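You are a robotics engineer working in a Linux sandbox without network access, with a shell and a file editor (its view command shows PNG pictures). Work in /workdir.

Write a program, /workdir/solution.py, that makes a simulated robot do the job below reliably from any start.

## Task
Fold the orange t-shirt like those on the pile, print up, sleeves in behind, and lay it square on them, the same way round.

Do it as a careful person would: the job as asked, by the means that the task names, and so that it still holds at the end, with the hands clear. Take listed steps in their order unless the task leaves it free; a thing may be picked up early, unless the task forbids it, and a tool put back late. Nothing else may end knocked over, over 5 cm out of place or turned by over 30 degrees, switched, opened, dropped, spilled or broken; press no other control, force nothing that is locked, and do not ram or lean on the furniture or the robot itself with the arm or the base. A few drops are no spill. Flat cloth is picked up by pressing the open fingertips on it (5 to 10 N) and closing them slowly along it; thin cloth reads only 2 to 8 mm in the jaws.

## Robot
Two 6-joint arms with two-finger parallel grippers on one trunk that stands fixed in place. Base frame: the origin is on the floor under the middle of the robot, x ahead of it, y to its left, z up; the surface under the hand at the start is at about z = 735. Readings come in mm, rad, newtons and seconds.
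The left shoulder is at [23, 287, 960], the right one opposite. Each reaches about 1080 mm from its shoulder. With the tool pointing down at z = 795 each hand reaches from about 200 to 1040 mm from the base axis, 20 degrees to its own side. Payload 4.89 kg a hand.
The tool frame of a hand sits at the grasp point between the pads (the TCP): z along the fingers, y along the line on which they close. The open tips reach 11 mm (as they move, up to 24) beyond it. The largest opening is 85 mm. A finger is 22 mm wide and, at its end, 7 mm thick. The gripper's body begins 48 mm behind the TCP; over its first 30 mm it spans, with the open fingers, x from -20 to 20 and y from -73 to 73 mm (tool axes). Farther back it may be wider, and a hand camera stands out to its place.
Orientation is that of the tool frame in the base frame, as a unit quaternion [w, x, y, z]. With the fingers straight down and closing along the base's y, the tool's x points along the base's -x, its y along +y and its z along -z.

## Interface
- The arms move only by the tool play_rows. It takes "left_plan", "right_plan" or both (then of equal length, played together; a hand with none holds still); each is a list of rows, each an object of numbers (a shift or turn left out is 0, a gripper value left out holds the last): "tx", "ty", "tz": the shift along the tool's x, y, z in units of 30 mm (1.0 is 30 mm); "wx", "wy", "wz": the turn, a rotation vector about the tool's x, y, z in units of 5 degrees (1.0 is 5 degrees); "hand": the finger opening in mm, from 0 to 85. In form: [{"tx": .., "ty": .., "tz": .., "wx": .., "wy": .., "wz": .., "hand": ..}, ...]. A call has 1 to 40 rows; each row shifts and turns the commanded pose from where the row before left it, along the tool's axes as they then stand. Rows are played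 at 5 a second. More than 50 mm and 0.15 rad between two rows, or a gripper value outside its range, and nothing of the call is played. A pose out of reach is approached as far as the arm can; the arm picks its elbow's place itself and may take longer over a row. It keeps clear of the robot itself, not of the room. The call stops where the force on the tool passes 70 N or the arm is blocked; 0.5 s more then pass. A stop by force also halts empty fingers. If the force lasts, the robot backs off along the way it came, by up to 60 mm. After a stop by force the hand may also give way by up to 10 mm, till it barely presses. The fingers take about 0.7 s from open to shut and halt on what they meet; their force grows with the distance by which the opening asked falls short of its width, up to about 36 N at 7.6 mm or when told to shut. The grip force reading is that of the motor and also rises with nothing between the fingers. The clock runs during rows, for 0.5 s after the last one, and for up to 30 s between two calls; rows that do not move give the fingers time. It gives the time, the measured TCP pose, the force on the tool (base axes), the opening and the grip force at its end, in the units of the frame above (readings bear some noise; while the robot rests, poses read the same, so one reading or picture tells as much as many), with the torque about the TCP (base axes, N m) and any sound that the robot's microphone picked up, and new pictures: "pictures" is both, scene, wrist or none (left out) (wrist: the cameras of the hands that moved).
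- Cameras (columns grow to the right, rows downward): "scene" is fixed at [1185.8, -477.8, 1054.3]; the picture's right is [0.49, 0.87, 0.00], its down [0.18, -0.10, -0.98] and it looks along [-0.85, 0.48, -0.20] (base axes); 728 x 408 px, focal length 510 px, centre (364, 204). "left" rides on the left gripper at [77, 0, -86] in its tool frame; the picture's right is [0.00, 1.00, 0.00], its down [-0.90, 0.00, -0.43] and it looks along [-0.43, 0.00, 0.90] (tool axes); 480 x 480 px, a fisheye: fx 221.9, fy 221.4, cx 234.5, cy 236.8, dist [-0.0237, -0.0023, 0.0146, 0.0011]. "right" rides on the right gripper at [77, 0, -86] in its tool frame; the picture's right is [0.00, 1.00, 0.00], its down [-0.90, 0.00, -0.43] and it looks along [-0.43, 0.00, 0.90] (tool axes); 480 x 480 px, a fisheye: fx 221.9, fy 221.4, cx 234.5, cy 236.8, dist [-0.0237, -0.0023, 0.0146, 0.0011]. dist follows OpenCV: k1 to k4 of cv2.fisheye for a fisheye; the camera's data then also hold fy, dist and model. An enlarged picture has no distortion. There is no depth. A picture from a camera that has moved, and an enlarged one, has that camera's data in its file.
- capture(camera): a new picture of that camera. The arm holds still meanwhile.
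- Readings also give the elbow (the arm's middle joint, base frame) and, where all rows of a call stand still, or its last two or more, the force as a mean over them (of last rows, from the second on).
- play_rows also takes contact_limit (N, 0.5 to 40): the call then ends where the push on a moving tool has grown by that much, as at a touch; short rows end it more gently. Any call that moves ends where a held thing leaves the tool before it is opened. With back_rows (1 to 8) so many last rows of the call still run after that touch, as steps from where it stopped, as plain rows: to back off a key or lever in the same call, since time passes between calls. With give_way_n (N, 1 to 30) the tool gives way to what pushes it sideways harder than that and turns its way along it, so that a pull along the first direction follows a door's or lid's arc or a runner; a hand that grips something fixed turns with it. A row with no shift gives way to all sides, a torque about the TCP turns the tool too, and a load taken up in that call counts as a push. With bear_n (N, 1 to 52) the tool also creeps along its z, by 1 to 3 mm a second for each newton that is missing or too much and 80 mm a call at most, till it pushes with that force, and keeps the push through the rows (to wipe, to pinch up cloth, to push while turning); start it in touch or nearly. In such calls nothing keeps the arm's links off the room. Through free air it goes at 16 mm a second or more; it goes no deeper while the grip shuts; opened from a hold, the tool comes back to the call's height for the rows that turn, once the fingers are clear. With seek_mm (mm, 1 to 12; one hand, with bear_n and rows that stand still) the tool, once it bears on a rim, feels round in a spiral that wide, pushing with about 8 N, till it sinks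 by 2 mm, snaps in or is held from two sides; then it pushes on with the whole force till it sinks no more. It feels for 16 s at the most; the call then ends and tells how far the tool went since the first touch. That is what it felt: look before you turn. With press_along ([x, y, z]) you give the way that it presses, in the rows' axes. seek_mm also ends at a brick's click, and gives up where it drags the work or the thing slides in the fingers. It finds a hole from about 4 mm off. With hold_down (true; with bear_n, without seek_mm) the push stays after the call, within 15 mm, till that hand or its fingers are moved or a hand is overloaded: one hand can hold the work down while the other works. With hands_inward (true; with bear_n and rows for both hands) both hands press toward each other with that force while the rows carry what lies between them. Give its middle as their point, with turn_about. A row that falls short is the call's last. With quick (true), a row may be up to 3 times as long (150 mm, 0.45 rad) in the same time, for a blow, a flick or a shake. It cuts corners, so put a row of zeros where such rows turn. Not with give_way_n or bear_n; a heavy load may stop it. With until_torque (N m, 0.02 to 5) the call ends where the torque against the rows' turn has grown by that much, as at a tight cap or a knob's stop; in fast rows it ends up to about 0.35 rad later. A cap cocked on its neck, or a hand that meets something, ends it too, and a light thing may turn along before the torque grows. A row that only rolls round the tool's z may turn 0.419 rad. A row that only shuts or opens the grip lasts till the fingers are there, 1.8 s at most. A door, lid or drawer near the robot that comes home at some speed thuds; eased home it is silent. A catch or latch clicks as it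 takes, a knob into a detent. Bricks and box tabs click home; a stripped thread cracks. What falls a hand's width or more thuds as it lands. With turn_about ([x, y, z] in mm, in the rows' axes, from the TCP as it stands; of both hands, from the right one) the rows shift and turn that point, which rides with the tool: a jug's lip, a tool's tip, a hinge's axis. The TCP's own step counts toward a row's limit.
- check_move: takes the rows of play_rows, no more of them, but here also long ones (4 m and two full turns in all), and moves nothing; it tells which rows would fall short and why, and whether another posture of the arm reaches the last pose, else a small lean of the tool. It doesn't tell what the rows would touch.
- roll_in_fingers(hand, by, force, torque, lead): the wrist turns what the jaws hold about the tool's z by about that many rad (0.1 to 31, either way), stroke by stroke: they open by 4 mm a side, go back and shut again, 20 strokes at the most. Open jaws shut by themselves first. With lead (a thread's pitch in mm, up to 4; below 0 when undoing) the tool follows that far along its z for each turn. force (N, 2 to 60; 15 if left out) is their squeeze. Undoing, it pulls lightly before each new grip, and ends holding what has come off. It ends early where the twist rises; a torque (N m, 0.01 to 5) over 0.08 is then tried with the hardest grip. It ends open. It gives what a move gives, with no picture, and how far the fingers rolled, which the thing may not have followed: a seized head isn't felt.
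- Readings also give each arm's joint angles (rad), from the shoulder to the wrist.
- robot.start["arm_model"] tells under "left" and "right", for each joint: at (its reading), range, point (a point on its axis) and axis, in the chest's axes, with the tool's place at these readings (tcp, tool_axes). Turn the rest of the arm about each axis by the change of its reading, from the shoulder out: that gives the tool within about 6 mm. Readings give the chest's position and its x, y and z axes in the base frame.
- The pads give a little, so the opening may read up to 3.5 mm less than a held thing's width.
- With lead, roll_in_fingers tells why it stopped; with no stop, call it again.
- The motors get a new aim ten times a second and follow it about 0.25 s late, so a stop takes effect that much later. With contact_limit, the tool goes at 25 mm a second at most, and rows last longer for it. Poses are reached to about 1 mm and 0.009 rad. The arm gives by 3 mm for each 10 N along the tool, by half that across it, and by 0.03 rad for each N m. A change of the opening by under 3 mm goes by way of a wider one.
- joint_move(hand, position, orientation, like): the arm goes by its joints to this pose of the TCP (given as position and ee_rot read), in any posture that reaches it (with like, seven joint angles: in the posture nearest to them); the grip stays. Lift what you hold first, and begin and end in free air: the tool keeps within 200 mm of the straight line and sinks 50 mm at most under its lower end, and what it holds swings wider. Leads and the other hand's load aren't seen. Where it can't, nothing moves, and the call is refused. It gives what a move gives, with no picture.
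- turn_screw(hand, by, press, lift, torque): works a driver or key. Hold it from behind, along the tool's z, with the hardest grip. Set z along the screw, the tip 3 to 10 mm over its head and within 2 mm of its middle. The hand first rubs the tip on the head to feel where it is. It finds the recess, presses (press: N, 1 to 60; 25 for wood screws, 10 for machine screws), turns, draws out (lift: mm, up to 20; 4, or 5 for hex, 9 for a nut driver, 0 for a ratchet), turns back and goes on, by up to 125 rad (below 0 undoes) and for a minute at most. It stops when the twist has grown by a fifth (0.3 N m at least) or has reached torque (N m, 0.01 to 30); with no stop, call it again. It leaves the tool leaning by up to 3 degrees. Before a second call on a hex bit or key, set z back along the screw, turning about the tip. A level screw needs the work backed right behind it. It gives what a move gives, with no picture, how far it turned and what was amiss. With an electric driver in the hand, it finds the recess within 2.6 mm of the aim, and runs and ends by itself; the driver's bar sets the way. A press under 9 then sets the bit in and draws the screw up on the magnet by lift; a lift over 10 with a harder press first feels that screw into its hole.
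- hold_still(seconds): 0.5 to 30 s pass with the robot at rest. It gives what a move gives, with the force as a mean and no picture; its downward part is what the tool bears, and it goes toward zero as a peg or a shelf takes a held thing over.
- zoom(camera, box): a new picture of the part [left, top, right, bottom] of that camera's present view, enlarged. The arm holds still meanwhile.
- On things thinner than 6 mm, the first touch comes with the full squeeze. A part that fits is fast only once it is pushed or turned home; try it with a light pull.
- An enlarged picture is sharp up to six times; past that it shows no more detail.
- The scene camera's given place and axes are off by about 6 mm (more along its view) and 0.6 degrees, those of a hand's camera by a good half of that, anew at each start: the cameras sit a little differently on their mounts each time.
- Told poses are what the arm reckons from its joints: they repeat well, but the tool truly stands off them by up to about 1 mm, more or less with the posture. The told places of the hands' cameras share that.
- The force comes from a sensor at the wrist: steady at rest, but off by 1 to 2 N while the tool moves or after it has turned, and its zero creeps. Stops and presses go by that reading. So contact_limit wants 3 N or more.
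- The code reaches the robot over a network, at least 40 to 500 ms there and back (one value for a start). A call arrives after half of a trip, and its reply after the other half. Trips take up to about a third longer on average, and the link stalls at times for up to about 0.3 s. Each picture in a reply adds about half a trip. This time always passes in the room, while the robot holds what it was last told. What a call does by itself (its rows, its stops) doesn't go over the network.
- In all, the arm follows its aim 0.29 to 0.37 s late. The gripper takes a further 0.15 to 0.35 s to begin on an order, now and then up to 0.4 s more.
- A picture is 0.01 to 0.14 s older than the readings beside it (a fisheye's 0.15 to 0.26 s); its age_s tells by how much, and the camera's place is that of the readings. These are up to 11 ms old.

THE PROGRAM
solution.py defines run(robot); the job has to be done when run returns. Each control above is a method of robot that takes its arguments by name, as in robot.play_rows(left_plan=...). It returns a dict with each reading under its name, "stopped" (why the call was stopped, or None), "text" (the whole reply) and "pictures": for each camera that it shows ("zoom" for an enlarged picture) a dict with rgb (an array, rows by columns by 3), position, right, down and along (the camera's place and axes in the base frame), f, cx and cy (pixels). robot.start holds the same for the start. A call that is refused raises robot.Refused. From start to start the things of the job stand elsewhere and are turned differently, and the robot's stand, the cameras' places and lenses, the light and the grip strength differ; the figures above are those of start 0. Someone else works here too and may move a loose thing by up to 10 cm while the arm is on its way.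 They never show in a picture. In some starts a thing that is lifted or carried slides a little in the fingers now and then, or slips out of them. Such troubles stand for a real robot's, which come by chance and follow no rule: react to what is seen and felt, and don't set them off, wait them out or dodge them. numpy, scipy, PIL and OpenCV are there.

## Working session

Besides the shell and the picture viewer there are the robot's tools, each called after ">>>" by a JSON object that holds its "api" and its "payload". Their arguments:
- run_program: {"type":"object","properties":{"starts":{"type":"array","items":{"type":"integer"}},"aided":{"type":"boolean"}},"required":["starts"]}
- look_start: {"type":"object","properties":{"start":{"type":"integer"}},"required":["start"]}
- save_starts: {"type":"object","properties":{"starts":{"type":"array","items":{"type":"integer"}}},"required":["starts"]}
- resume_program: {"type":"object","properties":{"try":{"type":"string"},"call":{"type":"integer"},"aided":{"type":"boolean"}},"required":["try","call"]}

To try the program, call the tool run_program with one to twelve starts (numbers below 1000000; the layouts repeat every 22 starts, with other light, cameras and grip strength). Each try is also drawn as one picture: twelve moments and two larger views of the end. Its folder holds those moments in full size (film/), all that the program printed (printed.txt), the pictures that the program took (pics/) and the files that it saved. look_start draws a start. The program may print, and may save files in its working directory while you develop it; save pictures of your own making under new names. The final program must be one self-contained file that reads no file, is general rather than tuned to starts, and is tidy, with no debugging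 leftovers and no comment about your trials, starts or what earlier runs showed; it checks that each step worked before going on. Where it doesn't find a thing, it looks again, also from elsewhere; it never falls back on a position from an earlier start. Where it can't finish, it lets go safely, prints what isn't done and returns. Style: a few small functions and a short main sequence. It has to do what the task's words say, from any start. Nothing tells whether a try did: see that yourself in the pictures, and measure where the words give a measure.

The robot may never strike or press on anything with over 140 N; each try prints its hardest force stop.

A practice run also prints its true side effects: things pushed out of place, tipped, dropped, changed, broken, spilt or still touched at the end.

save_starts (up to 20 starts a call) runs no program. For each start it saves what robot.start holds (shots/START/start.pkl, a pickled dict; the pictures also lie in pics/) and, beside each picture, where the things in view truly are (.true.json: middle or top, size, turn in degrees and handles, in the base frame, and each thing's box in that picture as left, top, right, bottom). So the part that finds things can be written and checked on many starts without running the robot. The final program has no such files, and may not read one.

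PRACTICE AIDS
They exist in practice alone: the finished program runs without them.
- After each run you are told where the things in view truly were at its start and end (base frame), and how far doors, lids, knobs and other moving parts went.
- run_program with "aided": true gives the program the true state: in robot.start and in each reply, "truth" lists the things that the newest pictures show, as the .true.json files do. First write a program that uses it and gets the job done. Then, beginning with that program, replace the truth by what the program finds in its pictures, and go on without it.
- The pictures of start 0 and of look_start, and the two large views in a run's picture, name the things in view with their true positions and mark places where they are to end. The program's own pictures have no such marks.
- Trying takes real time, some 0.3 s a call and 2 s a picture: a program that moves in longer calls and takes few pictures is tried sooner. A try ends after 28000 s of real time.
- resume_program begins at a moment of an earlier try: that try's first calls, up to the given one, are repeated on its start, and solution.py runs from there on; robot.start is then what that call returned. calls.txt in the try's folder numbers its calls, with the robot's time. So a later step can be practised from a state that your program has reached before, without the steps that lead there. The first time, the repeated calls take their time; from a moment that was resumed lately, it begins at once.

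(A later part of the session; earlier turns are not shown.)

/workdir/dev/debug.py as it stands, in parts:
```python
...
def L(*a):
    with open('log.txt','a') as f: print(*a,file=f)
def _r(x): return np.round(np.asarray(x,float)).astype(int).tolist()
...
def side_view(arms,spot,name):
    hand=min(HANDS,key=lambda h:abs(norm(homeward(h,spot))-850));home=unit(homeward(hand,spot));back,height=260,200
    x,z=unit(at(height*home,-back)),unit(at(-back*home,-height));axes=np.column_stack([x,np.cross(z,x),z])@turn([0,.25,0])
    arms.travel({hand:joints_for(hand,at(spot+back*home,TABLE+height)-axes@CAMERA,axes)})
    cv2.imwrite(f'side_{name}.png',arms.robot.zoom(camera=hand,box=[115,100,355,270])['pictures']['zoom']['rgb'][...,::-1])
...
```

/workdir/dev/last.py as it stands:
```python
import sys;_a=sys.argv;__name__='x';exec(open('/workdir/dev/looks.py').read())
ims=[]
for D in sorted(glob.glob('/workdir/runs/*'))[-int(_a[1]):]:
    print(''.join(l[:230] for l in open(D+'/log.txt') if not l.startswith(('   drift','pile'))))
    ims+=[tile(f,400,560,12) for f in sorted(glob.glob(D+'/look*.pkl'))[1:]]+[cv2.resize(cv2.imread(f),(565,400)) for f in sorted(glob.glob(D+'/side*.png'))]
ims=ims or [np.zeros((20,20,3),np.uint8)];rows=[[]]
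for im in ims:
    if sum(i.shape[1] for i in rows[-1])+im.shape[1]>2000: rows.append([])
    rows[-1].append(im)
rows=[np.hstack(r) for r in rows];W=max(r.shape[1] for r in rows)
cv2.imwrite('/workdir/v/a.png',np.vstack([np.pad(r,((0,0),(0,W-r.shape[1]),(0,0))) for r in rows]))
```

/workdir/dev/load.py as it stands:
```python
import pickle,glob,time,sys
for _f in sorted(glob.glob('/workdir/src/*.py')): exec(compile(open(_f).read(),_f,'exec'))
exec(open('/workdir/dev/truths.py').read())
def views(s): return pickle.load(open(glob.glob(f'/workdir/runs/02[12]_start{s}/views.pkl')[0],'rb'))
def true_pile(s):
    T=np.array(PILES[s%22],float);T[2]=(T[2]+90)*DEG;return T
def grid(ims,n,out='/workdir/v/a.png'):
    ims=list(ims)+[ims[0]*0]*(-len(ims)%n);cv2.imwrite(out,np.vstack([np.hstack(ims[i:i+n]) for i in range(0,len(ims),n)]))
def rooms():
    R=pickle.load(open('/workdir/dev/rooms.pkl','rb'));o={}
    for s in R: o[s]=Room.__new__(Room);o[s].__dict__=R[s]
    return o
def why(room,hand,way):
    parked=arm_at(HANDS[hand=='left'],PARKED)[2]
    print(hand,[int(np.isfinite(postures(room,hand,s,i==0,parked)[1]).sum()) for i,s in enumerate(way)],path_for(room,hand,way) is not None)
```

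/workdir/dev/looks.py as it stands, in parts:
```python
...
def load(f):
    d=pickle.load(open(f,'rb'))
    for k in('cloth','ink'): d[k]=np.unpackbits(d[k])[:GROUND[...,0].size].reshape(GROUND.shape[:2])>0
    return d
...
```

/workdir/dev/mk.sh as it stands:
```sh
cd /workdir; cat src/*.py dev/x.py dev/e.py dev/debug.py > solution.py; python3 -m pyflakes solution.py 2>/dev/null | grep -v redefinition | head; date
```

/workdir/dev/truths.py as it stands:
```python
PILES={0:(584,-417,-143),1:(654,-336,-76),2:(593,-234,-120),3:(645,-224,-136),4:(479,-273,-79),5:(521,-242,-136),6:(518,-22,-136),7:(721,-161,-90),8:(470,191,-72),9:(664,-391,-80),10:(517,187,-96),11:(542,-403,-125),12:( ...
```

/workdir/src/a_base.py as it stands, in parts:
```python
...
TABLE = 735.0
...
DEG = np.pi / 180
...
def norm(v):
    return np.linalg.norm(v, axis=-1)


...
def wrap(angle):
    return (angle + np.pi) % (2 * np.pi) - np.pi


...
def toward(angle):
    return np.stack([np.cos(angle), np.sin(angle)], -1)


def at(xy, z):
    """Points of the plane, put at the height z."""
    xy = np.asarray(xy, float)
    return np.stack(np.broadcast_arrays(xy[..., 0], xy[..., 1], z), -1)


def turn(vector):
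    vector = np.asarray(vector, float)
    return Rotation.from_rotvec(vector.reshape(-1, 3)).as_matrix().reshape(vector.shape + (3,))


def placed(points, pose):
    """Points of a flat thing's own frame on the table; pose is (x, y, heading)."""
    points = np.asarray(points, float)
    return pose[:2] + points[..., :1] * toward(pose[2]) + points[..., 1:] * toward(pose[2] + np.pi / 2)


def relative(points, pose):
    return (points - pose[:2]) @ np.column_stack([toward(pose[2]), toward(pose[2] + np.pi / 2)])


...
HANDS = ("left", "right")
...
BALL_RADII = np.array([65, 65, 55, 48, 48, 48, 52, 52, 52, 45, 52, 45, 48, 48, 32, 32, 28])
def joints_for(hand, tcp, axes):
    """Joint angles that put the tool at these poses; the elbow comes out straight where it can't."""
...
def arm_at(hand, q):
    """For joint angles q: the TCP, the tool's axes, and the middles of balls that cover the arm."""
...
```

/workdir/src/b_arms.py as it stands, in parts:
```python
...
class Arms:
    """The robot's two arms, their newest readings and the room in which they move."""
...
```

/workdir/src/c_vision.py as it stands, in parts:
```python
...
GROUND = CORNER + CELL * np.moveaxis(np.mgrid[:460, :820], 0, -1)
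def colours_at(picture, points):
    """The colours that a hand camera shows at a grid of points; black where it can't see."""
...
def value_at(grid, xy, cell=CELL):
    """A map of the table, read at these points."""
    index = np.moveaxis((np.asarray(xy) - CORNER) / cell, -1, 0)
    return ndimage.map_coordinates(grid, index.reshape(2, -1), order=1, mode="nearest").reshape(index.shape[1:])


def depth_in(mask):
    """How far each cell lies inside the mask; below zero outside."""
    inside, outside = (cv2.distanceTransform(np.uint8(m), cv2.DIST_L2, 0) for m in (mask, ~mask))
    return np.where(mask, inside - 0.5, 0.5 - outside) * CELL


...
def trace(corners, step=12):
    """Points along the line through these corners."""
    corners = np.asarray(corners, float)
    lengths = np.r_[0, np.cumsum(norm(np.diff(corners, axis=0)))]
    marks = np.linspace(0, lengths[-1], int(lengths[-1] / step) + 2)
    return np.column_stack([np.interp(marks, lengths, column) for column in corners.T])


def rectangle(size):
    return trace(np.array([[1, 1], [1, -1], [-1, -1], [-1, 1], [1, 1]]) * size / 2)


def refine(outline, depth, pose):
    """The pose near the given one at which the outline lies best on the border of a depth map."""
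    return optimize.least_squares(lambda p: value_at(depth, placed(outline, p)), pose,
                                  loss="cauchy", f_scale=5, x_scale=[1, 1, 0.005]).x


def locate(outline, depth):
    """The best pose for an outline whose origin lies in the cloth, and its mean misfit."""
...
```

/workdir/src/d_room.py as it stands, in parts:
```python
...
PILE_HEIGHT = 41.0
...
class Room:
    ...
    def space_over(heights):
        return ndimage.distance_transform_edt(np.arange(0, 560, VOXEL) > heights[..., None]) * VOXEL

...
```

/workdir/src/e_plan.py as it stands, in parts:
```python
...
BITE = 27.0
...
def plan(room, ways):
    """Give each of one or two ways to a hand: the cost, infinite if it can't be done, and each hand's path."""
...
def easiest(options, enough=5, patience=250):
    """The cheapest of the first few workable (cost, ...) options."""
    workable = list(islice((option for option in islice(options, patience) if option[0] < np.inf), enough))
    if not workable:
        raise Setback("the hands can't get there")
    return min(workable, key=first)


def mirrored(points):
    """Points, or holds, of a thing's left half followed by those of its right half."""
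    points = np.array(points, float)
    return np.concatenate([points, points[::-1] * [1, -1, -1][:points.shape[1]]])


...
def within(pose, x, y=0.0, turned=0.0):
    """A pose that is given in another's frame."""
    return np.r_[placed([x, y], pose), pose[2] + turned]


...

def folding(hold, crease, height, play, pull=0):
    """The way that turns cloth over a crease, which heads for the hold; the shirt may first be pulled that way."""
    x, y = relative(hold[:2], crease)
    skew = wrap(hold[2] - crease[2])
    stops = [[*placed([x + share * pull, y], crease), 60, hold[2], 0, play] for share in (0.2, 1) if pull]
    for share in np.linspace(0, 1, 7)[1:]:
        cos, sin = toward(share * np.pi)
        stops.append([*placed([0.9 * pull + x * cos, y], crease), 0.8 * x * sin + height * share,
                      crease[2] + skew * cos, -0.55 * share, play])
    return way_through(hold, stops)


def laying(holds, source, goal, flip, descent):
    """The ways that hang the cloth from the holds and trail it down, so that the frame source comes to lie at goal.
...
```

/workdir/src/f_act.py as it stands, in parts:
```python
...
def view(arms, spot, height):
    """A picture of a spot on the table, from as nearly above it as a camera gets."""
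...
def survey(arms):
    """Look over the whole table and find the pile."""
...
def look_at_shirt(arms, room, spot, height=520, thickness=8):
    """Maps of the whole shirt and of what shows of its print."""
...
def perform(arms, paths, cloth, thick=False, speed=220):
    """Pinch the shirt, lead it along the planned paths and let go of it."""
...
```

```bash
cd /workdir && cat > src/h_fold.py <<'E'
# ---------------------------------------------------------------- folding

# The flat shirt's left half, from the neck round to the middle of the hem; x points to the collar.
SHIRT = np.array([[228, 0], [230, 35], [238, 57], [230, 70], [198, 170], [130, 285], [46, 230], [70, 178],
                  [-238, 167], [-238, 0]], float)
STRIP = np.array([*SHIRT[:4], [219, 105], [-238, 105], [-238, 0]])
CREASE = 110.0


def hold_at(depth, pose, x, y, normal):
    """The hold on the cloth's edge where it runs near a point of the frame pose."""
    spot = within(pose, x, y, normal * DEG)
    steps = np.arange(-60, 46)
    inside = value_at(depth, spot[:2] + np.outer(steps, toward(spot[2]))) > 0
    return within(spot, steps[inside].max(initial=-60) - BITE)


def side_folds(room, depth, pose, side):
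    """Plans to turn one side over, by the cuff and by the side seam as near the hem as can be."""
    crease = within(pose, 0, side * CREASE, side * np.pi / 2)
    cuff = folding(hold_at(depth, pose, 101, 266 * side, 105 * side), crease, 22, 1.4)
    for cost, x in enumerate((-216, -185, -155, -125)):
        effort, paths = plan(room, [cuff, folding(hold_at(depth, pose, x, 168 * side, 90 * side), crease, 18, 0.8)])
        yield 1.5 * cost + effort, paths


def half_folds(room, depth, pose):
    """Plans to bring the hem up to just below the shoulders."""
    holds = [hold_at(depth, pose, -238, y, 180) for y in (70, -70)]
    hem = relative(np.mean(holds, 0)[:2], pose)[0] - BITE
    crease = within(pose, (hem + 218) / 2, 0, np.pi)
    for pull in range(0, 250, 35):
        effort, paths = plan(room, [folding(hold, crease, 34, 1.2, pull) for hold in holds])
        yield pull / 100 + effort, paths


def carries(room, depth, pack, length, goal, flip, level):
    """Plans to carry the folded shirt by its fold and trail it down at the pose goal."""
    holds = [hold_at(depth, pack, -length / 2, y, 180) for y in (68, -68)]
    drop = length - BITE
    descent = [(drop - 15, level + drop + 12, 0.35, 1), (drop - 35, level + drop - 20, 0.45, 1),
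               (0.4 * drop, level + 0.58 * drop, 0.6, 0.8), (0, level + 22, 0.7, 0.8)]
    source, end = (within(pose, BITE - length / 2, 0, np.pi) for pose in (pack, goal))
    for ways in laying(holds, source, end, flip, descent):
        yield plan(room, ways)


E
cat > dev/x.py <<'E'
def widths(cloth,site):
    pts = relative(GROUND[cloth], site);a,b=pts[:,0].min(),pts[:,0].max()
    L('len',_r([a,b]),'widths',[_r(np.percentile(pts[abs(pts[:,0]-x)<5,1],[0,100])) for x in np.linspace(a+25,b-35,6)])
def flat(arms,room):
    cloth, ink = look_at_shirt(arms, room, np.array([660.,25]), 480, 4)
    pose, m = locate(trace(mirrored(SHIRT)), depth_in(cloth)); L(pose, m);pose[2]=wrap(pose[2]);return cloth,pose
def pile_pic(arms,room):
    pic=view(arms,room.pile[:2],400);P=placed(np.moveaxis(np.mgrid[200:-200:-1,200:-200:-1],0,-1),room.pile)
    im=np.uint8(np.moveaxis(colours_at(pic,at(P,TABLE+55)),0,-1))[...,::-1].copy();cv2.rectangle(im,(93,78),(307,322),(255,255,0));cv2.imwrite('side_top.png',np.pad(im,((0,0),(82,83),(0,0))));L(_S['truth'])
    side_view(arms,room.pile[:2],'z')
def pack_of(cloth,pose):
    for _ in range(2):
        lo,hi=np.percentile(relative(GROUND[cloth],pose),[2,98],axis=0);size=(hi-lo)/.96
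        pose=refine(rectangle(size),depth_in(cloth),within(pose,*(lo+hi)/2))
    L('pack',_r(pose[:2]),round(pose[2]/DEG,1),_r(size));return pose,size
E
cat > dev/e.py <<'E'
def run(robot):
    arms = Arms(robot)
    room = survey(arms)
    cloth,pose=flat(arms,room)
    for side,outline in ((1,np.r_[STRIP,SHIRT[::-1]*[1,-1]]),(-1,mirrored(STRIP))):
        perform(arms,easiest(side_folds(room,depth_in(cloth),pose,side))[1],cloth)
        cloth,_=look_at_shirt(arms, room, pose[:2],450);widths(cloth,pose)
        pose=refine(trace(outline),depth_in(cloth),pose);L(pose)
    perform(arms,easiest(half_folds(room,depth_in(cloth),pose))[1],cloth,True)
    cloth,_=look_at_shirt(arms, room, placed([115,0],pose),400,15);widths(cloth,pose)
    pack,size=pack_of(cloth,pose)
    goal=np.array([740,-30,np.pi/2])
    perform(arms,easiest(carries(room,depth_in(cloth),pack,size[0],goal,True,0))[1],cloth,True,150)
    cloth,_=look_at_shirt(arms, room, goal[:2],400,15);widths(cloth,goal)
    pack,size=pack_of(cloth,goal)
    perform(arms,easiest(carries(room,depth_in(cloth),pack,size[0],room.pile,False,PILE_HEIGHT))[1],cloth,True,150)
    pile_pic(arms,room)
E
sh dev/mk.sh
```

```text
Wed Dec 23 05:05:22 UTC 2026
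```

>>> {"api": "resume_program", "payload": {"try": "013_start42", "call": 36, "aided": true}}

```text
start 42: the program ran to its end; ended at 212 s after 64 calls; force stops 0; side effects: cs leaflet was pushed out of place; picture: runs/033_start42/film.png
truly, at the start (base frame, mm): orange t-shirt middle [478.0, 19.0, 765.0], its own corners (two of the hem, then the upper outer ends) [[409.0, 61.0, 737.0], [458.0, -6.0, 740.0], [441.0, -60.0, 736.0], [450.0, 120.0, 736.0]], the middle of its top edge [565.0, -33.0, 744.0], 18% lying open; leaflet middle [738.0, 530.0, 868.0], turned -90.0 degrees; folded orange t-shirt middle [504.0, -329.0, 766.0], turned -63.0 degrees; walnut front plate middle [545.0, 470.0, 745.0], turned -88.0 degrees; folded orange t-shirt middle [511.0, -320.0, 745.0], turned -65.0 degrees; copper dome tweeter middle [415.0, 450.0, 744.0], turned -90.0 degrees; felt damper middle [415.0, 510.0, 755.0], turned -90.0 degrees; birch driver board middle [545.0, 630.0, 743.0], turned -92.0 degrees
truly, at the end (base frame, mm): orange t-shirt middle [763.0, 21.0, 748.0], its own corners (two of the hem, then the upper outer ends) [[858.0, -36.0, 750.0], [890.0, 72.0, 740.0], [773.0, 22.0, 748.0], [778.0, 53.0, 763.0]], the middle of its top edge [890.0, 33.0, 737.0], 28% lying open
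```

```bash
cd /workdir && python3 dev/last.py 1
```

```text
look0113 real=24 area=180 ink=0 ([[429, -124, 737], [424, 196, 737], [779, 243, 736], [806, -244, 743], [895, 25, 737]], 0.95, 755.0)
[6.56176445e+02 3.00971640e+01 1.37419374e-03] 5.384028
  go left t=114 cpu=4 cost=0.5 from [768, 254] yaw 105 to [769, 27, 22] yaw 75 tilts [15, 16, 18, 22, 26, 30, 35, 35]
  go right t=114 cpu=4 cost=0.1 from [440, 181] yaw 90 to [440, 99, 18] yaw 90 tilts [0, 16, 18, 22, 26, 30, 35, 35]
   pinched [('left', 2.8, 24.0, 13), ('right', 2.8, 23.9, 10)]
look0150 real=126 area=132 ink=0 ([[428, -126, 737], [415, 87, 750], [773, 26, 762], [802, -238, 744], [890, 33, 737]], 0.75, 764.0)
len [-239, 244] widths [[-160, 108], [-165, 110], [-168, 105], [-170, 102], [-265, 97], [-138, 97]]
[ 6.61087002e+02  3.10371612e+01 -2.58429166e-02]
  go right t=151 cpu=5 cost=0.1 from [769, -192] yaw -106 to [774, 29, 22] yaw -76 tilts [0, 5, 18, 22, 26, 30, 35, 35]
  go left t=151 cpu=5 cost=0.1 from [442, -102] yaw -91 to [443, -44, 18] yaw -91 tilts [0, 16, 18, 22, 26, 30, 35, 35]
   pinched [('right', 3.2, 23.6, 9), ('left', 3.2, 23.7, 8)]
look0179 real=205 area=102 ink=0 ([[442, -29, 752], [414, 85, 751], [774, 23, 749], [781, 48, 778], [891, 33, 737]], 0.54, 778.0)
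len [-262, 235] widths [[-100, 100], [-118, 105], [-118, 102], [-111, 102], [-108, 102], [-101, 104]]
[ 6.53963487e+02  2.90320864e+01 -2.17941094e-02]
  go left t=180 cpu=7 cost=0.5 from [432, 104] yaw 179 to [854, 95, 34] yaw 179 tilts [0, 5, 11, 16, 26, 19, 2, 2]
  go right t=180 cpu=7 cost=0.4 from [443, -36] yaw 179 to [836, -45, 34] yaw 179 tilts [15, 16, 18, 22, 34, 30, 32, 32]
   pinched [('left', 3.6, 5.6, 11), ('right', 4.0, 23.3, 6)]
look0211 real=313 area=51 ink=0 ([[858, -36, 750], [890, 72, 740], [773, 22, 748], [778, 53, 763], [890, 33, 737]], 0.28, 782.0)
len [-12, 239] widths [[-119, 101], [-118, 102], [-120, 101], [-116, 104], [-105, 105], [-100, 103]]
pack [762, 20] -0.5 [239, 218]
  SETBACK in easiest : the hands can't get there
Traceback (most recent call last):
  File "solution.py", line 839, in run
    try: _run(robot)
         ~~~~^^^^^^^
  File "solution.py", line 774, in run
    perform(arms,easiest(carries(room,depth_in(cloth),pack,size[0],goal,True,0))[1],cloth,True,150)
                 ~~~~~~~^^^^^^^^^^^^^^^^^^^^^^^^^^^^^^^^^^^^^^^^^^^^^^^^^^^^^^^^
  File "solution.py", line 790, in g
    try: r=f(*a,**k)
           ~^^^^^^^^
  File "solution.py", line 483, in easiest
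    raise Setback("the hands can't get there")
<run_path>.Setback: the hands can't get there

end real=314
```

View /workdir/v/a.png

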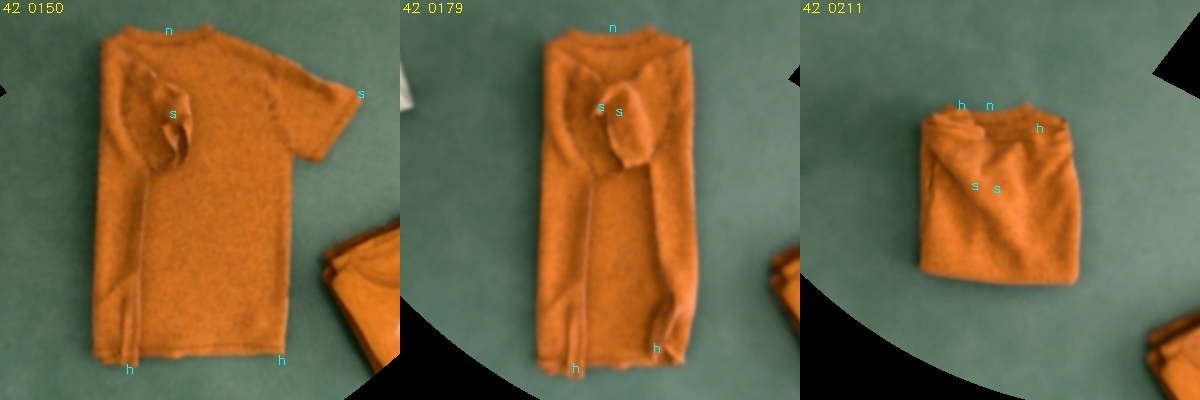

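```bash
cd /workdir && cat > /tmp/d.py <<'E'
exec(open('/workdir/dev/load.py').read());r=rooms()[6];r.space=r.space_over(r.heights*0)
for gap in (68,80):
  for xy in [(500,0),(600,0),(700,0),(800,0),(900,0),(700,-100),(700,-200),(850,-150)]:
    o=['','']
    for a in range(-130,131,10):
        f=np.r_[xy,np.pi+a*DEG]
        H=[within(f,0,y) for y in (gap,-gap)]
        W=[np.array([[*h[:2],0,h[2],0,.55],[*h[:2],100,h[2],0,1],[*h[:2],240,h[2],0,1]]) for h in H]
        c=plan(r,W)[0];o[0]+='.' if c==np.inf else str(min(9,int(c)))
        _p=postures
        def postures(a,b,c,d,e): return _p(a,b,c,False,e)
        W=[np.array([[*h[:2],22,h[2],.7,1.],[*h[:2],100,h[2],0.4,1],[*h[:2],240,h[2],0,1]]) for h in H]
        c=plan(r,W)[0];o[1]+='.' if c==np.inf else str(min(9,int(c)));postures=_p
    print(gap,xy,'\t',*[x[:4]+'|'+x[4:-4]+'|'+x[-4:] for x in o])
E
python3 /tmp/d.py
```

```text
68 (500, 0) 	 0000|0000000000000000000|0000 0000|0000000100000000000|0000
68 (600, 0) 	 0000|0000000000000000000|0000 0000|0000000000000000000|0000
68 (700, 0) 	 0000|1000000000000000000|0000 0000|0000000000000000000|0000
68 (800, 0) 	 101.|..10100000000000011|2000 1000|1100000000000000000|1...
68 (900, 0) 	 ....|......10000011313..|.313 1111|10001000000000.0..1|2...
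68 (700, -100) 	 0000|0000000000000000000|0000 0000|0000000000000000000|0000
68 (700, -200) 	 0001|0010000000000000000|0010 0000|0000100000000000000|0000
68 (850, -150) 	 00..|......1000000000022|4323 0000|1110100000000000000|0001
80 (500, 0) 	 0000|0000000000000000000|0000 0000|0000000000000000000|0000
80 (600, 0) 	 0000|0000000000000000000|0000 0000|0000000000000000000|0000
80 (700, 0) 	 0000|1000000000000000000|0000 0000|0000000000000000000|0000
80 (800, 0) 	 00..|...0000000000000011|1000 0000|0100000000000000000|1112
80 (900, 0) 	 ....|......100000122124.|4212 0011|1000000000000010111|2122
80 (700, -100) 	 0000|0000000000000000000|0000 0000|0000000000000000000|0000
80 (700, -200) 	 0000|00.1000000000000000|0010 0000|0000000000000000000|0000
80 (850, -150) 	 000.|......1000000000111|2221 0000|1110000000000000001|1111
```

```bash
cd /workdir && sed -i 's/^for gap in (68,80):/permutations=lambda h,n:[h]\nfor gap in (68,80):/' /tmp/d.py && sed -i 's/for y in (gap,-gap)/for y in (-gap,gap)/' /tmp/d.py && python3 /tmp/d.py; cat > /tmp/a.py <<'E'
exec(open('/workdir/dev/load.py').read());r=rooms()[20]
pack=np.array([762,20,0.]);depth=depth_in((abs(relative(GROUND,pack))<[120,108]).all(-1))
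for xy in ((740,-30),(600,20),(500,20)):
  for a in (90,-90):
    for flip in (0,1):
        g=np.r_[xy,a*DEG];d2=depth_in((abs(relative(GROUND,g))<[120,108]).all(-1))
        print(xy,a,flip,[round(float(c),1) for c,_ in carries(r,depth,pack,239,g,flip,0)],[round(float(c),1) for c,_ in carries(r,d2,g,239,r.pile,1-flip,41)])
E
python3 /tmp/a.py
```

```text
68 (500, 0) 	 1000|0000000000000000000|0012 0000|0000000000010000000|002.
68 (600, 0) 	 1000|0000000000000000000|104. 0000|0000000000000000000|12.3
68 (700, 0) 	 0000|0000000000000000012|.... 0000|0000000000000000011|1.2.
68 (800, 0) 	 2.32|11000000000000001..|.... ...1|000000000000000001.|2.3.
68 (900, 0) 	 ....|...1133000001......|.... ...2|210.010000000000001|....
68 (700, -100) 	 1100|0000000000000000011|1... 0000|0000000000000000011|0122
68 (700, -200) 	 .322|1332000000000000000|11.. .301|1000000000000000000|0010
68 (850, -150) 	 ....|.433131000000000...|.... ....|...0000000000000000|0011
80 (500, 0) 	 1000|0000000000000000000|0011 0000|0000000000000000000|001.
80 (600, 0) 	 0000|0000000000000000000|00.. 0000|0000000000000000000|01..
80 (700, 0) 	 1000|0000000000000000001|.... 0000|0000000000000000000|.2..
80 (800, 0) 	 2222|1100000000000000...|.... .111|0000000000000000012|1...
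80 (900, 0) 	 ....|.432122000001......|.... ...2|1111000000000000003|2...
80 (700, -100) 	 2211|0000000000000000000|.... 0000|0000000000000000001|0123
80 (700, -200) 	 2221|1110000000000000000|1... 1010|0000000000000000000|0010
80 (850, -150) 	 ....|53332210000000000..|.... ....|2101000000000000000|0011
(740, -30) 90 0 [1.7] [inf]
(740, -30) 90 1 [inf] [2.1]
(740, -30) -90 0 [inf] [1.1]
(740, -30) -90 1 [2.3] [1.8]
(600, 20) 90 0 [1.3] [1.4]
(600, 20) 90 1 [1.5] [1.4]
(600, 20) -90 0 [1.9] [1.1]
(600, 20) -90 1 [1.2] [1.9]
(500, 20) 90 0 [1.1] [1.2]
(500, 20) 90 1 [1.4] [1.4]
(500, 20) -90 0 [1.3] [1.1]
(500, 20) -90 1 [0.8] [1.8]
```

```bash
cd /workdir && sed -i 's/def folding(hold, crease, height, play, pull=0):/def folding(hold, crease, height, lean, play, pull=0):/; s/-0.55 \* share, play/-lean * share, play/' src/e_plan.py && sed -i 's/crease, 22, 1.4)/crease, 26, 0.85, 1.4)/; s/crease, 18, 0.8)/crease, 18, 0.65, 0.9)/; s/crease, 34, 1.2, pull/crease, 34, 0.6, 1.3, pull/' src/h_fold.py && sed -i 's/goal=np.array(\[740,-30,np.pi\/2\])/goal=np.array([620,20,np.pi\/2])/; 1i PICS="wrist"' dev/e.py && sed -i 's/^    perform(arms,easiest(half_folds/    side_view(arms,placed([100,0],pose),"a")\n&/' dev/e.py && sh dev/mk.sh
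```

```text
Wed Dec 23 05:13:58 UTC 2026
```

>>> {"api": "resume_program", "payload": {"try": "013_start42", "call": 36, "aided": true}}

```text
start 42: the program ran to its end; ended at 278 s after 90 calls; force stops 0; side effects: cs leaflet was pushed out of place; picture: runs/034_start42/film.png
truly, at the start (base frame, mm): orange t-shirt middle [478.0, 19.0, 765.0], its own corners (two of the hem, then the upper outer ends) [[409.0, 61.0, 737.0], [458.0, -6.0, 740.0], [441.0, -60.0, 736.0], [450.0, 120.0, 736.0]], the middle of its top edge [565.0, -33.0, 744.0], 18% lying open; leaflet middle [738.0, 530.0, 868.0], turned -90.0 degrees; folded orange t-shirt middle [504.0, -329.0, 766.0], turned -63.0 degrees; walnut front plate middle [545.0, 470.0, 745.0], turned -88.0 degrees; folded orange t-shirt middle [511.0, -320.0, 745.0], turned -65.0 degrees; copper dome tweeter middle [415.0, 450.0, 744.0], turned -90.0 degrees; felt damper middle [415.0, 510.0, 755.0], turned -90.0 degrees; birch driver board middle [545.0, 630.0, 743.0], turned -92.0 degrees
truly, at the end (base frame, mm): orange t-shirt middle [539.0, -321.0, 788.0], its own corners (two of the hem, then the upper outer ends) [[546.0, -172.0, 758.0], [655.0, -346.0, 752.0], [588.0, -322.0, 783.0], [597.0, -298.0, 790.0]], the middle of its top edge [641.0, -292.0, 738.0], 31% lying open; folded orange t-shirt middle [504.0, -328.0, 766.0], turned -63.0 degrees; folded orange t-shirt middle [511.0, -320.0, 745.0], turned -65.0 degrees
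```

```bash
cd /workdir && python3 dev/last.py 1; ls runs/034_start42/pics/*.png | xargs -n1 basename | tr '\n' ' '
```

```text
look0116 real=32 area=180 ink=0 ([[429, -124, 737], [424, 196, 737], [779, 243, 736], [806, -244, 743], [895, 25, 737]], 0.95, 755.0)
[6.56018145e+02 2.95754704e+01 1.07558473e-04] 5.4545207
  go left t=117 cpu=4 cost=0.4 from [768, 254] yaw 105 to [768, 25, 26] yaw 75 tilts [15, 17, 22, 28, 35, 43, 37, 37]
  go right t=117 cpu=4 cost=0.2 from [440, 182] yaw 90 to [440, 98, 18] yaw 90 tilts [0, 16, 19, 24, 29, 34, 27, 27]
   pinched [('left', 2.4, 23.6, 13), ('right', 2.8, 23.7, 9)]
look0154 real=113 area=133 ink=0 ([[428, -126, 737], [416, 83, 751], [767, 33, 761], [802, -239, 744], [892, 30, 737]], 0.75, 780.0)
len [-236, 246] widths [[-160, 108], [-165, 108], [-167, 105], [-170, 103], [-267, 100], [-135, 98]]
[ 6.63751560e+02  3.23745645e+01 -1.25461670e-02]
  go right t=155 cpu=6 cost=0.1 from [772, -197] yaw -106 to [775, 39, 26] yaw -76 tilts [0, 8, 22, 28, 35, 43, 37, 37]
  go left t=155 cpu=6 cost=0.2 from [446, -104] yaw -91 to [447, -46, 18] yaw -91 tilts [0, 16, 19, 24, 29, 34, 27, 27]
   pinched [('right', 3.6, 23.5, 9), ('left', 3.2, 23.5, 9)]
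look0186 real=185 area=99 ink=0 ([[437, -36, 755], [415, 82, 751], [764, 34, 751], [791, 76, 771], [892, 29, 737]], 0.54, 773.0)
len [-262, 232] widths [[-95, 102], [-109, 106], [-111, 104], [-105, 103], [-104, 102], [-100, 98]]
[ 6.54588467e+02  3.18313363e+01 -1.31003920e-02]
  go left t=192 cpu=8 cost=0.5 from [434, 105] yaw 179 to [852, 99, 34] yaw 179 tilts [0, 6, 11, 17, 27, 20, 4, 16]
  go right t=192 cpu=8 cost=0.4 from [444, -35] yaw 179 to [839, -41, 34] yaw 179 tilts [15, 16, 19, 23, 36, 31, 44, 54]
   pinched [('left', 4.0, 2.7, 9), ('right', 4.8, 23.7, 7)]
look0223 real=294 area=49 ink=0 ([[876, -22, 745], [883, 78, 742], [760, 35, 751], [787, 80, 759], [889, 31, 737]], 0.28, 777.0)
len [-11, 236] widths [[-109, 101], [-109, 101], [-108, 102], [-100, 102], [-100, 103], [-97, 101]]
pack [762, 30] 1.4 [237, 206]
  go left t=223 cpu=9 cost=0.3 from [672, 96] yaw -179 to [688, -75, 22] yaw 90 tilts [0, 0, 0, 7, 13, 20, 20, 26, 34, 25, 25]
  go right t=223 cpu=9 cost=1.1 from [671, -40] yaw -179 to [552, -71, 22] yaw 90 tilts [28, 40, 40, 40, 42, 44, 44, 46, 51, 46, 54]
   pinched [('left', 6.0, 17.0, 11), ('right', 6.0, 12.3, 18)]
look0255 real=406 area=53 ink=819 ([[516, 109, 747], [709, 110, 741], [631, 71, 752], [661, 73, 749], [636, 135, 737]], 0.29, 774.0)
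len [-115, 140] widths [[-95, 110], [-98, 112], [-98, 120], [-108, 128], [-115, 132], [-110, 108]]
pack [612, 28] 85.1 [242, 227]
  go left t=255 cpu=10 cost=0.2 from [536, -61] yaw -95 to [393, -309, 63] yaw -154 tilts [0, 0, 0, 10, 20, 20, 26, 34, 40, 40]
  go right t=255 cpu=10 cost=1.1 from [672, -67] yaw -95 to [458, -428, 63] yaw -154 tilts [28, 28, 28, 30, 34, 34, 37, 43, 37, 18]
   pinched [('left', 6.4, 12.3, 15), ('right', 4.8, 23.2, 22)]
  ! play None ['left hand out of reach, approached as far as the arm can: row 30 (row 30: the arm would meet the other arm; short by 24.0 mm and 0.017 rad)'] [([424, -294, 877], [1.112, 0.918, 0.0, 1.037, 1.955, 2.208, 0.003], 5.2  SETBACK in perform : the shirt slipped or the hands were stopped
Traceback (most recent call last):
  File "solution.py", line 841, in run
    try: _run(robot)
         ~~~~^^^^^^^
  File "solution.py", line 779, in run
    perform(arms,easiest(carries(room,depth_in(cloth),pack,size[0],room.pile,False,PILE_HEIGHT))[1],cloth,True,150)
    ~~~~~~~^^^^^^^^^^^^^^^^^^^^^^^^^^^^^^^^^^^^^^^^^^^^^^^^^^^^^^^^^^^^^^^^^^^^^^^^^^^^^^^^^^^^^^^^^^^^^^^^^^^^^^^^
  File "solution.py", line 792, in g
    try: r=f(*a,**k)
           ~^^^^^^^^
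  File "solution.py", line 683, in perform
    raise Setback("the shirt slipped or the hands were stopped")
<run_path>.Setback: the shirt slipped or the hands were stopped

end real=482

051_left.png 051_right.png 051_scene.png 054_left.png 055_right.png 057_left.png 058_right.png 061_left.png 062_right.png 064_left.png 065_right.png 069_right.png 073_left.png 077_left.png 078_right.png 080_left.png 080_right.png 083_left.png 083_right.png 084_left.png 084_right.png 085_left.png 085_right.png 086_left.png 086_right.png 088_left.png 088_right.png 089_left.png 093_right.png 097_right.png 098_left.png 100_left.png 100_right.png 102_left.png 102_right.png 104_left.png 104_right.png 105_left.png 105_right.png 106_left.png 106_right.png 108_left.png 108_right.png 109_left.png 111_zoom.png 115_left.png 116_right.png 123_left.png 123_right.png 125_left.png 125_right.png 126_left.png 126_right.png 127_left.png 127_right.png 128_left.png 128_right.png 129_left.png 133_left.png 134_right.png 140_left.png 140_right.png 142_left.png 142_right.png 143_left.png 143_right.png 144_left.png 144_right.png 145_left.png 145_right.png 146_left.png 150_left.png 151_right.png 156_left.png 156_right.png 158_left.png 158_right.png 
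```

View /workdir/v/a.png

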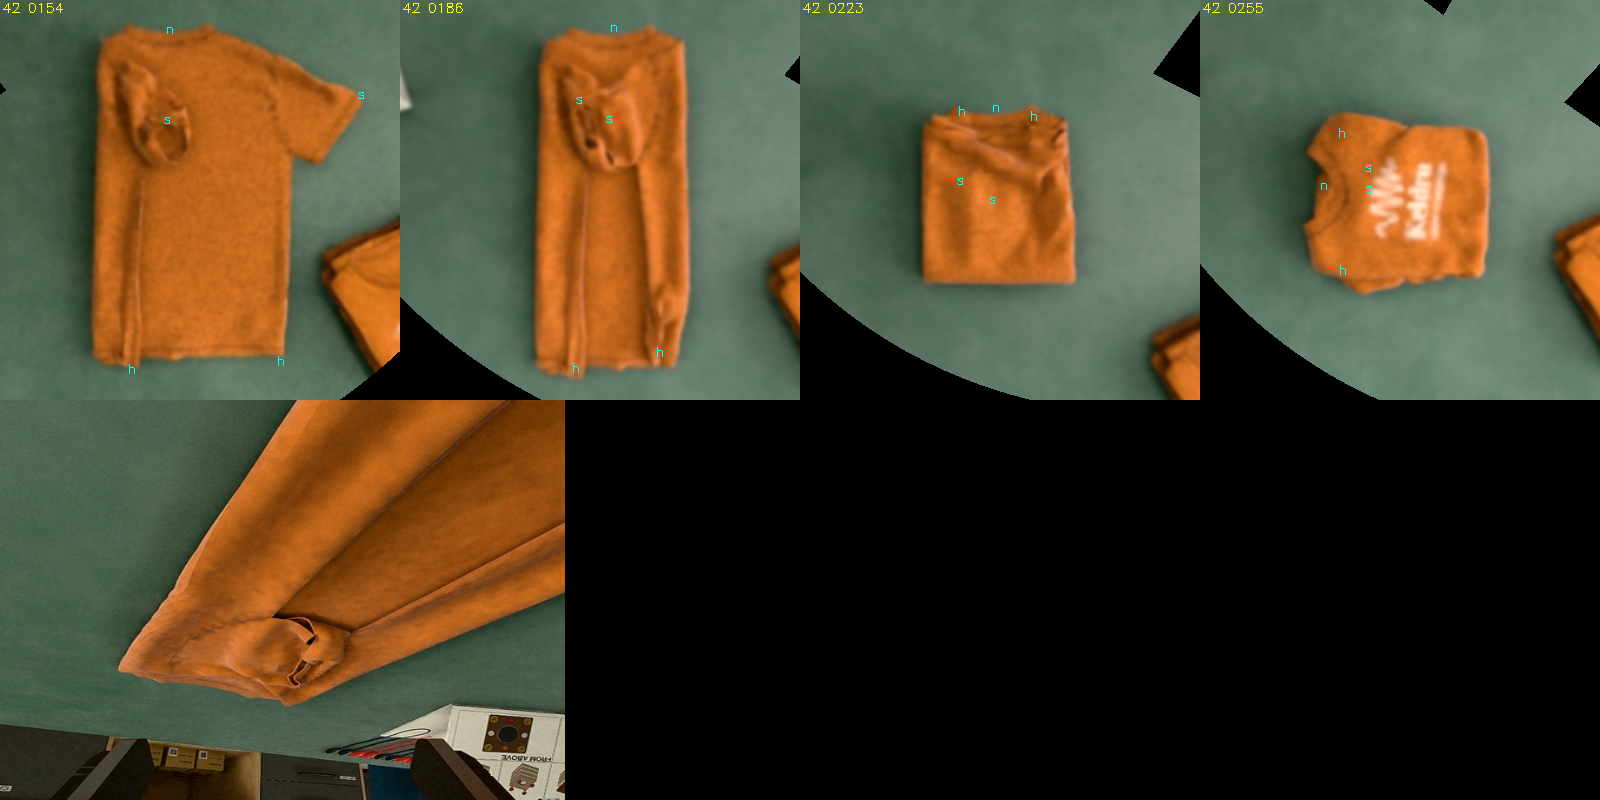

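```bash
cd /workdir && grep '! play' runs/034_start42/log.txt | cut -c150-; grep -n ' 22[23]\.' runs/034_start42/calls.txt | cut -c1-120; tail -n 3 runs/034_start42/calls.txt | cut -c1-150;  grep -h 'would meet the other' runs/*/log.txt | cut -c1-400
```

```text
7 rad)'] [([424, -294, 877], [1.112, 0.918, 0.0, 1.037, 1.955, 2.208, 0.003], 5.2), ([484, -427, 858], [-0.716, 0.115, 0.0, 2.347, 2.131, 0.958, 0.164], 4.0)]
100:100 223.1 s play_rows
101:101 223.3 s capture
124 269.8 s play_rows
125 276.5 s play_rows
126 278.2 s play_rows
  ! play None ['right hand out of reach, approached as far as the arm can: row 22 (row 22: the arm would meet the other arm; short by 8.0 mm and 0.017 rad)'] [([849, 135, 1064], [0.187, 0.969, 0.0, 0.328, 1.299, 1.569, -1.384], 85.2), ([452, 123, 1069], [0.67, 0.293, 0.0, 1.485, 1.946, 1.37, 2.255], 85.2)]
  ! play None ['left hand out of reach, approached as far as the arm can: row 30 (row 30: the arm would meet the other arm; short by 24.0 mm and 0.017 rad)'] [([424, -294, 877], [1.112, 0.918, 0.0, 1.037, 1.955, 2.208, 0.003], 5.2), ([484, -427, 858], [-0.716, 0.115, 0.0, 2.347, 2.131, 0.958, 0.164], 4.0)]
```

```bash
cd /workdir && cat > /tmp/a.py <<'E'
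exec(open('/workdir/dev/load.py').read());r=rooms()[20]
def rep(ql,qr):
    A=arm_at('left',ql);B=arm_at('right',qr);a,b=A[2],B[2]
    g=norm(a[:,None]-b)-BALL_RADII-BALL_RADII[:,None];print(A[0].round(),[(round(g.ravel()[i]),divmod(int(i),17)) for i in g.ravel().argsort()[:3]],A[1][:,0].round(1),B[1][:,0].round(1))
rep(np.array([1.112,0.918,1.037,1.955,2.208,0.003]),np.array([-0.716,0.115,2.347,2.131,0.958,0.164]))
pack=np.array([612,28,85.1*DEG]);depth=depth_in((abs(relative(GROUND,pack))<[119,108]).all(-1))
P=easiest(carries(r,depth,pack,242,r.pile,False,41))[1]
for i in range(3,len(P['left'].tcps)-1):
  for t in (0,.33,.66):
    q=[]
    for h in HANDS:
        p=P[h];ax=p.axes[i]@turn(t*Rotation.from_matrix(p.axes[i].T@p.axes[i+1]).as_rotvec());q.append(joints_for(h,p.tcps[i]*(1-t)+t*p.tcps[i+1],ax))
    print(i,t,end=' ');rep(*q)
E
python3 /tmp/a.py
```

```text
[ 424. -294.  877.] [(27, (9, 2)), (36, (8, 2)), (44, (13, 16))] [-0.4  0.9 -0. ] [-0.6  0.7  0.4]
3 0 [ 545. -183. 1062.] [(44, (12, 16)), (46, (13, 16)), (60, (10, 7))] [-0.8  0.6  0. ] [-0.8  0.4  0.5]
3 0.33 [ 553. -198. 1061.] [(44, (12, 16)), (46, (13, 16)), (63, (11, 16))] [-0.7  0.7 -0. ] [-0.7  0.5  0.5]
3 0.66 [ 560. -213. 1061.] [(48, (12, 16)), (50, (13, 16)), (67, (11, 16))] [-0.6  0.8 -0. ] [-0.7  0.5  0.4]
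4 0 [ 567. -228. 1061.] [(57, (12, 16)), (59, (13, 16)), (74, (11, 16))] [-0.4  0.9 -0. ] [-0.7  0.6  0.4]
4 0.33 [ 567. -228. 1049.] [(52, (12, 16)), (55, (13, 16)), (70, (11, 16))] [-0.4  0.9  0. ] [-0.6  0.6  0.4]
4 0.66 [ 567. -228. 1037.] [(48, (12, 16)), (51, (13, 16)), (67, (11, 16))] [-0.4  0.9 -0. ] [-0.6  0.7  0.4]
5 0 [ 567. -228. 1026.] [(44, (12, 16)), (46, (13, 16)), (63, (11, 16))] [-0.4  0.9 -0. ] [-0.5  0.7  0.4]
5 0.33 [ 561. -231. 1015.] [(44, (12, 16)), (46, (13, 16)), (63, (11, 16))] [-0.4  0.9 -0. ] [-0.5  0.7  0.4]
5 0.66 [ 554. -235. 1004.] [(44, (12, 16)), (46, (13, 16)), (63, (11, 16))] [-0.4  0.9 -0. ] [-0.6  0.7  0.4]
6 0 [ 547. -238.  993.] [(44, (12, 16)), (46, (13, 16)), (63, (11, 16))] [-0.4  0.9 -0. ] [-0.6  0.7  0.4]
6 0.33 [ 518. -252.  969.] [(44, (12, 16)), (47, (13, 16)), (63, (11, 16))] [-0.4  0.9 -0. ] [-0.6  0.7  0.4]
6 0.66 [ 489. -265.  945.] [(44, (12, 16)), (47, (13, 16)), (57, (10, 7))] [-0.4  0.9 -0. ] [-0.6  0.7  0.4]
7 0 [ 460. -279.  921.] [(44, (12, 16)), (47, (13, 16)), (50, (10, 7))] [-0.4  0.9 -0. ] [-0.6  0.7  0.4]
7 0.33 [ 433. -292.  886.] [(38, (9, 2)), (41, (8, 2)), (45, (12, 16))] [-0.4  0.9 -0. ] [-0.6  0.7  0.4]
7 0.66 [ 407. -304.  852.] [(31, (9, 2)), (43, (8, 2)), (47, (12, 16))] [-0.4  0.9  0. ] [-0.6  0.7  0.4]
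8 0 [ 380. -317.  816.] [(47, (9, 2)), (51, (12, 16)), (51, (13, 16))] [-0.4  0.9  0. ] [-0.6  0.7  0.4]
8 0.33 [ 371. -320.  825.] [(43, (9, 2)), (47, (10, 7)), (48, (13, 16))] [-0.4  0.9  0. ] [-0.5  0.8  0.4]
8 0.66 [ 362. -323.  833.] [(38, (9, 2)), (41, (10, 7)), (48, (13, 16))] [-0.3  1.   0. ] [-0.3  0.9  0.3]
```

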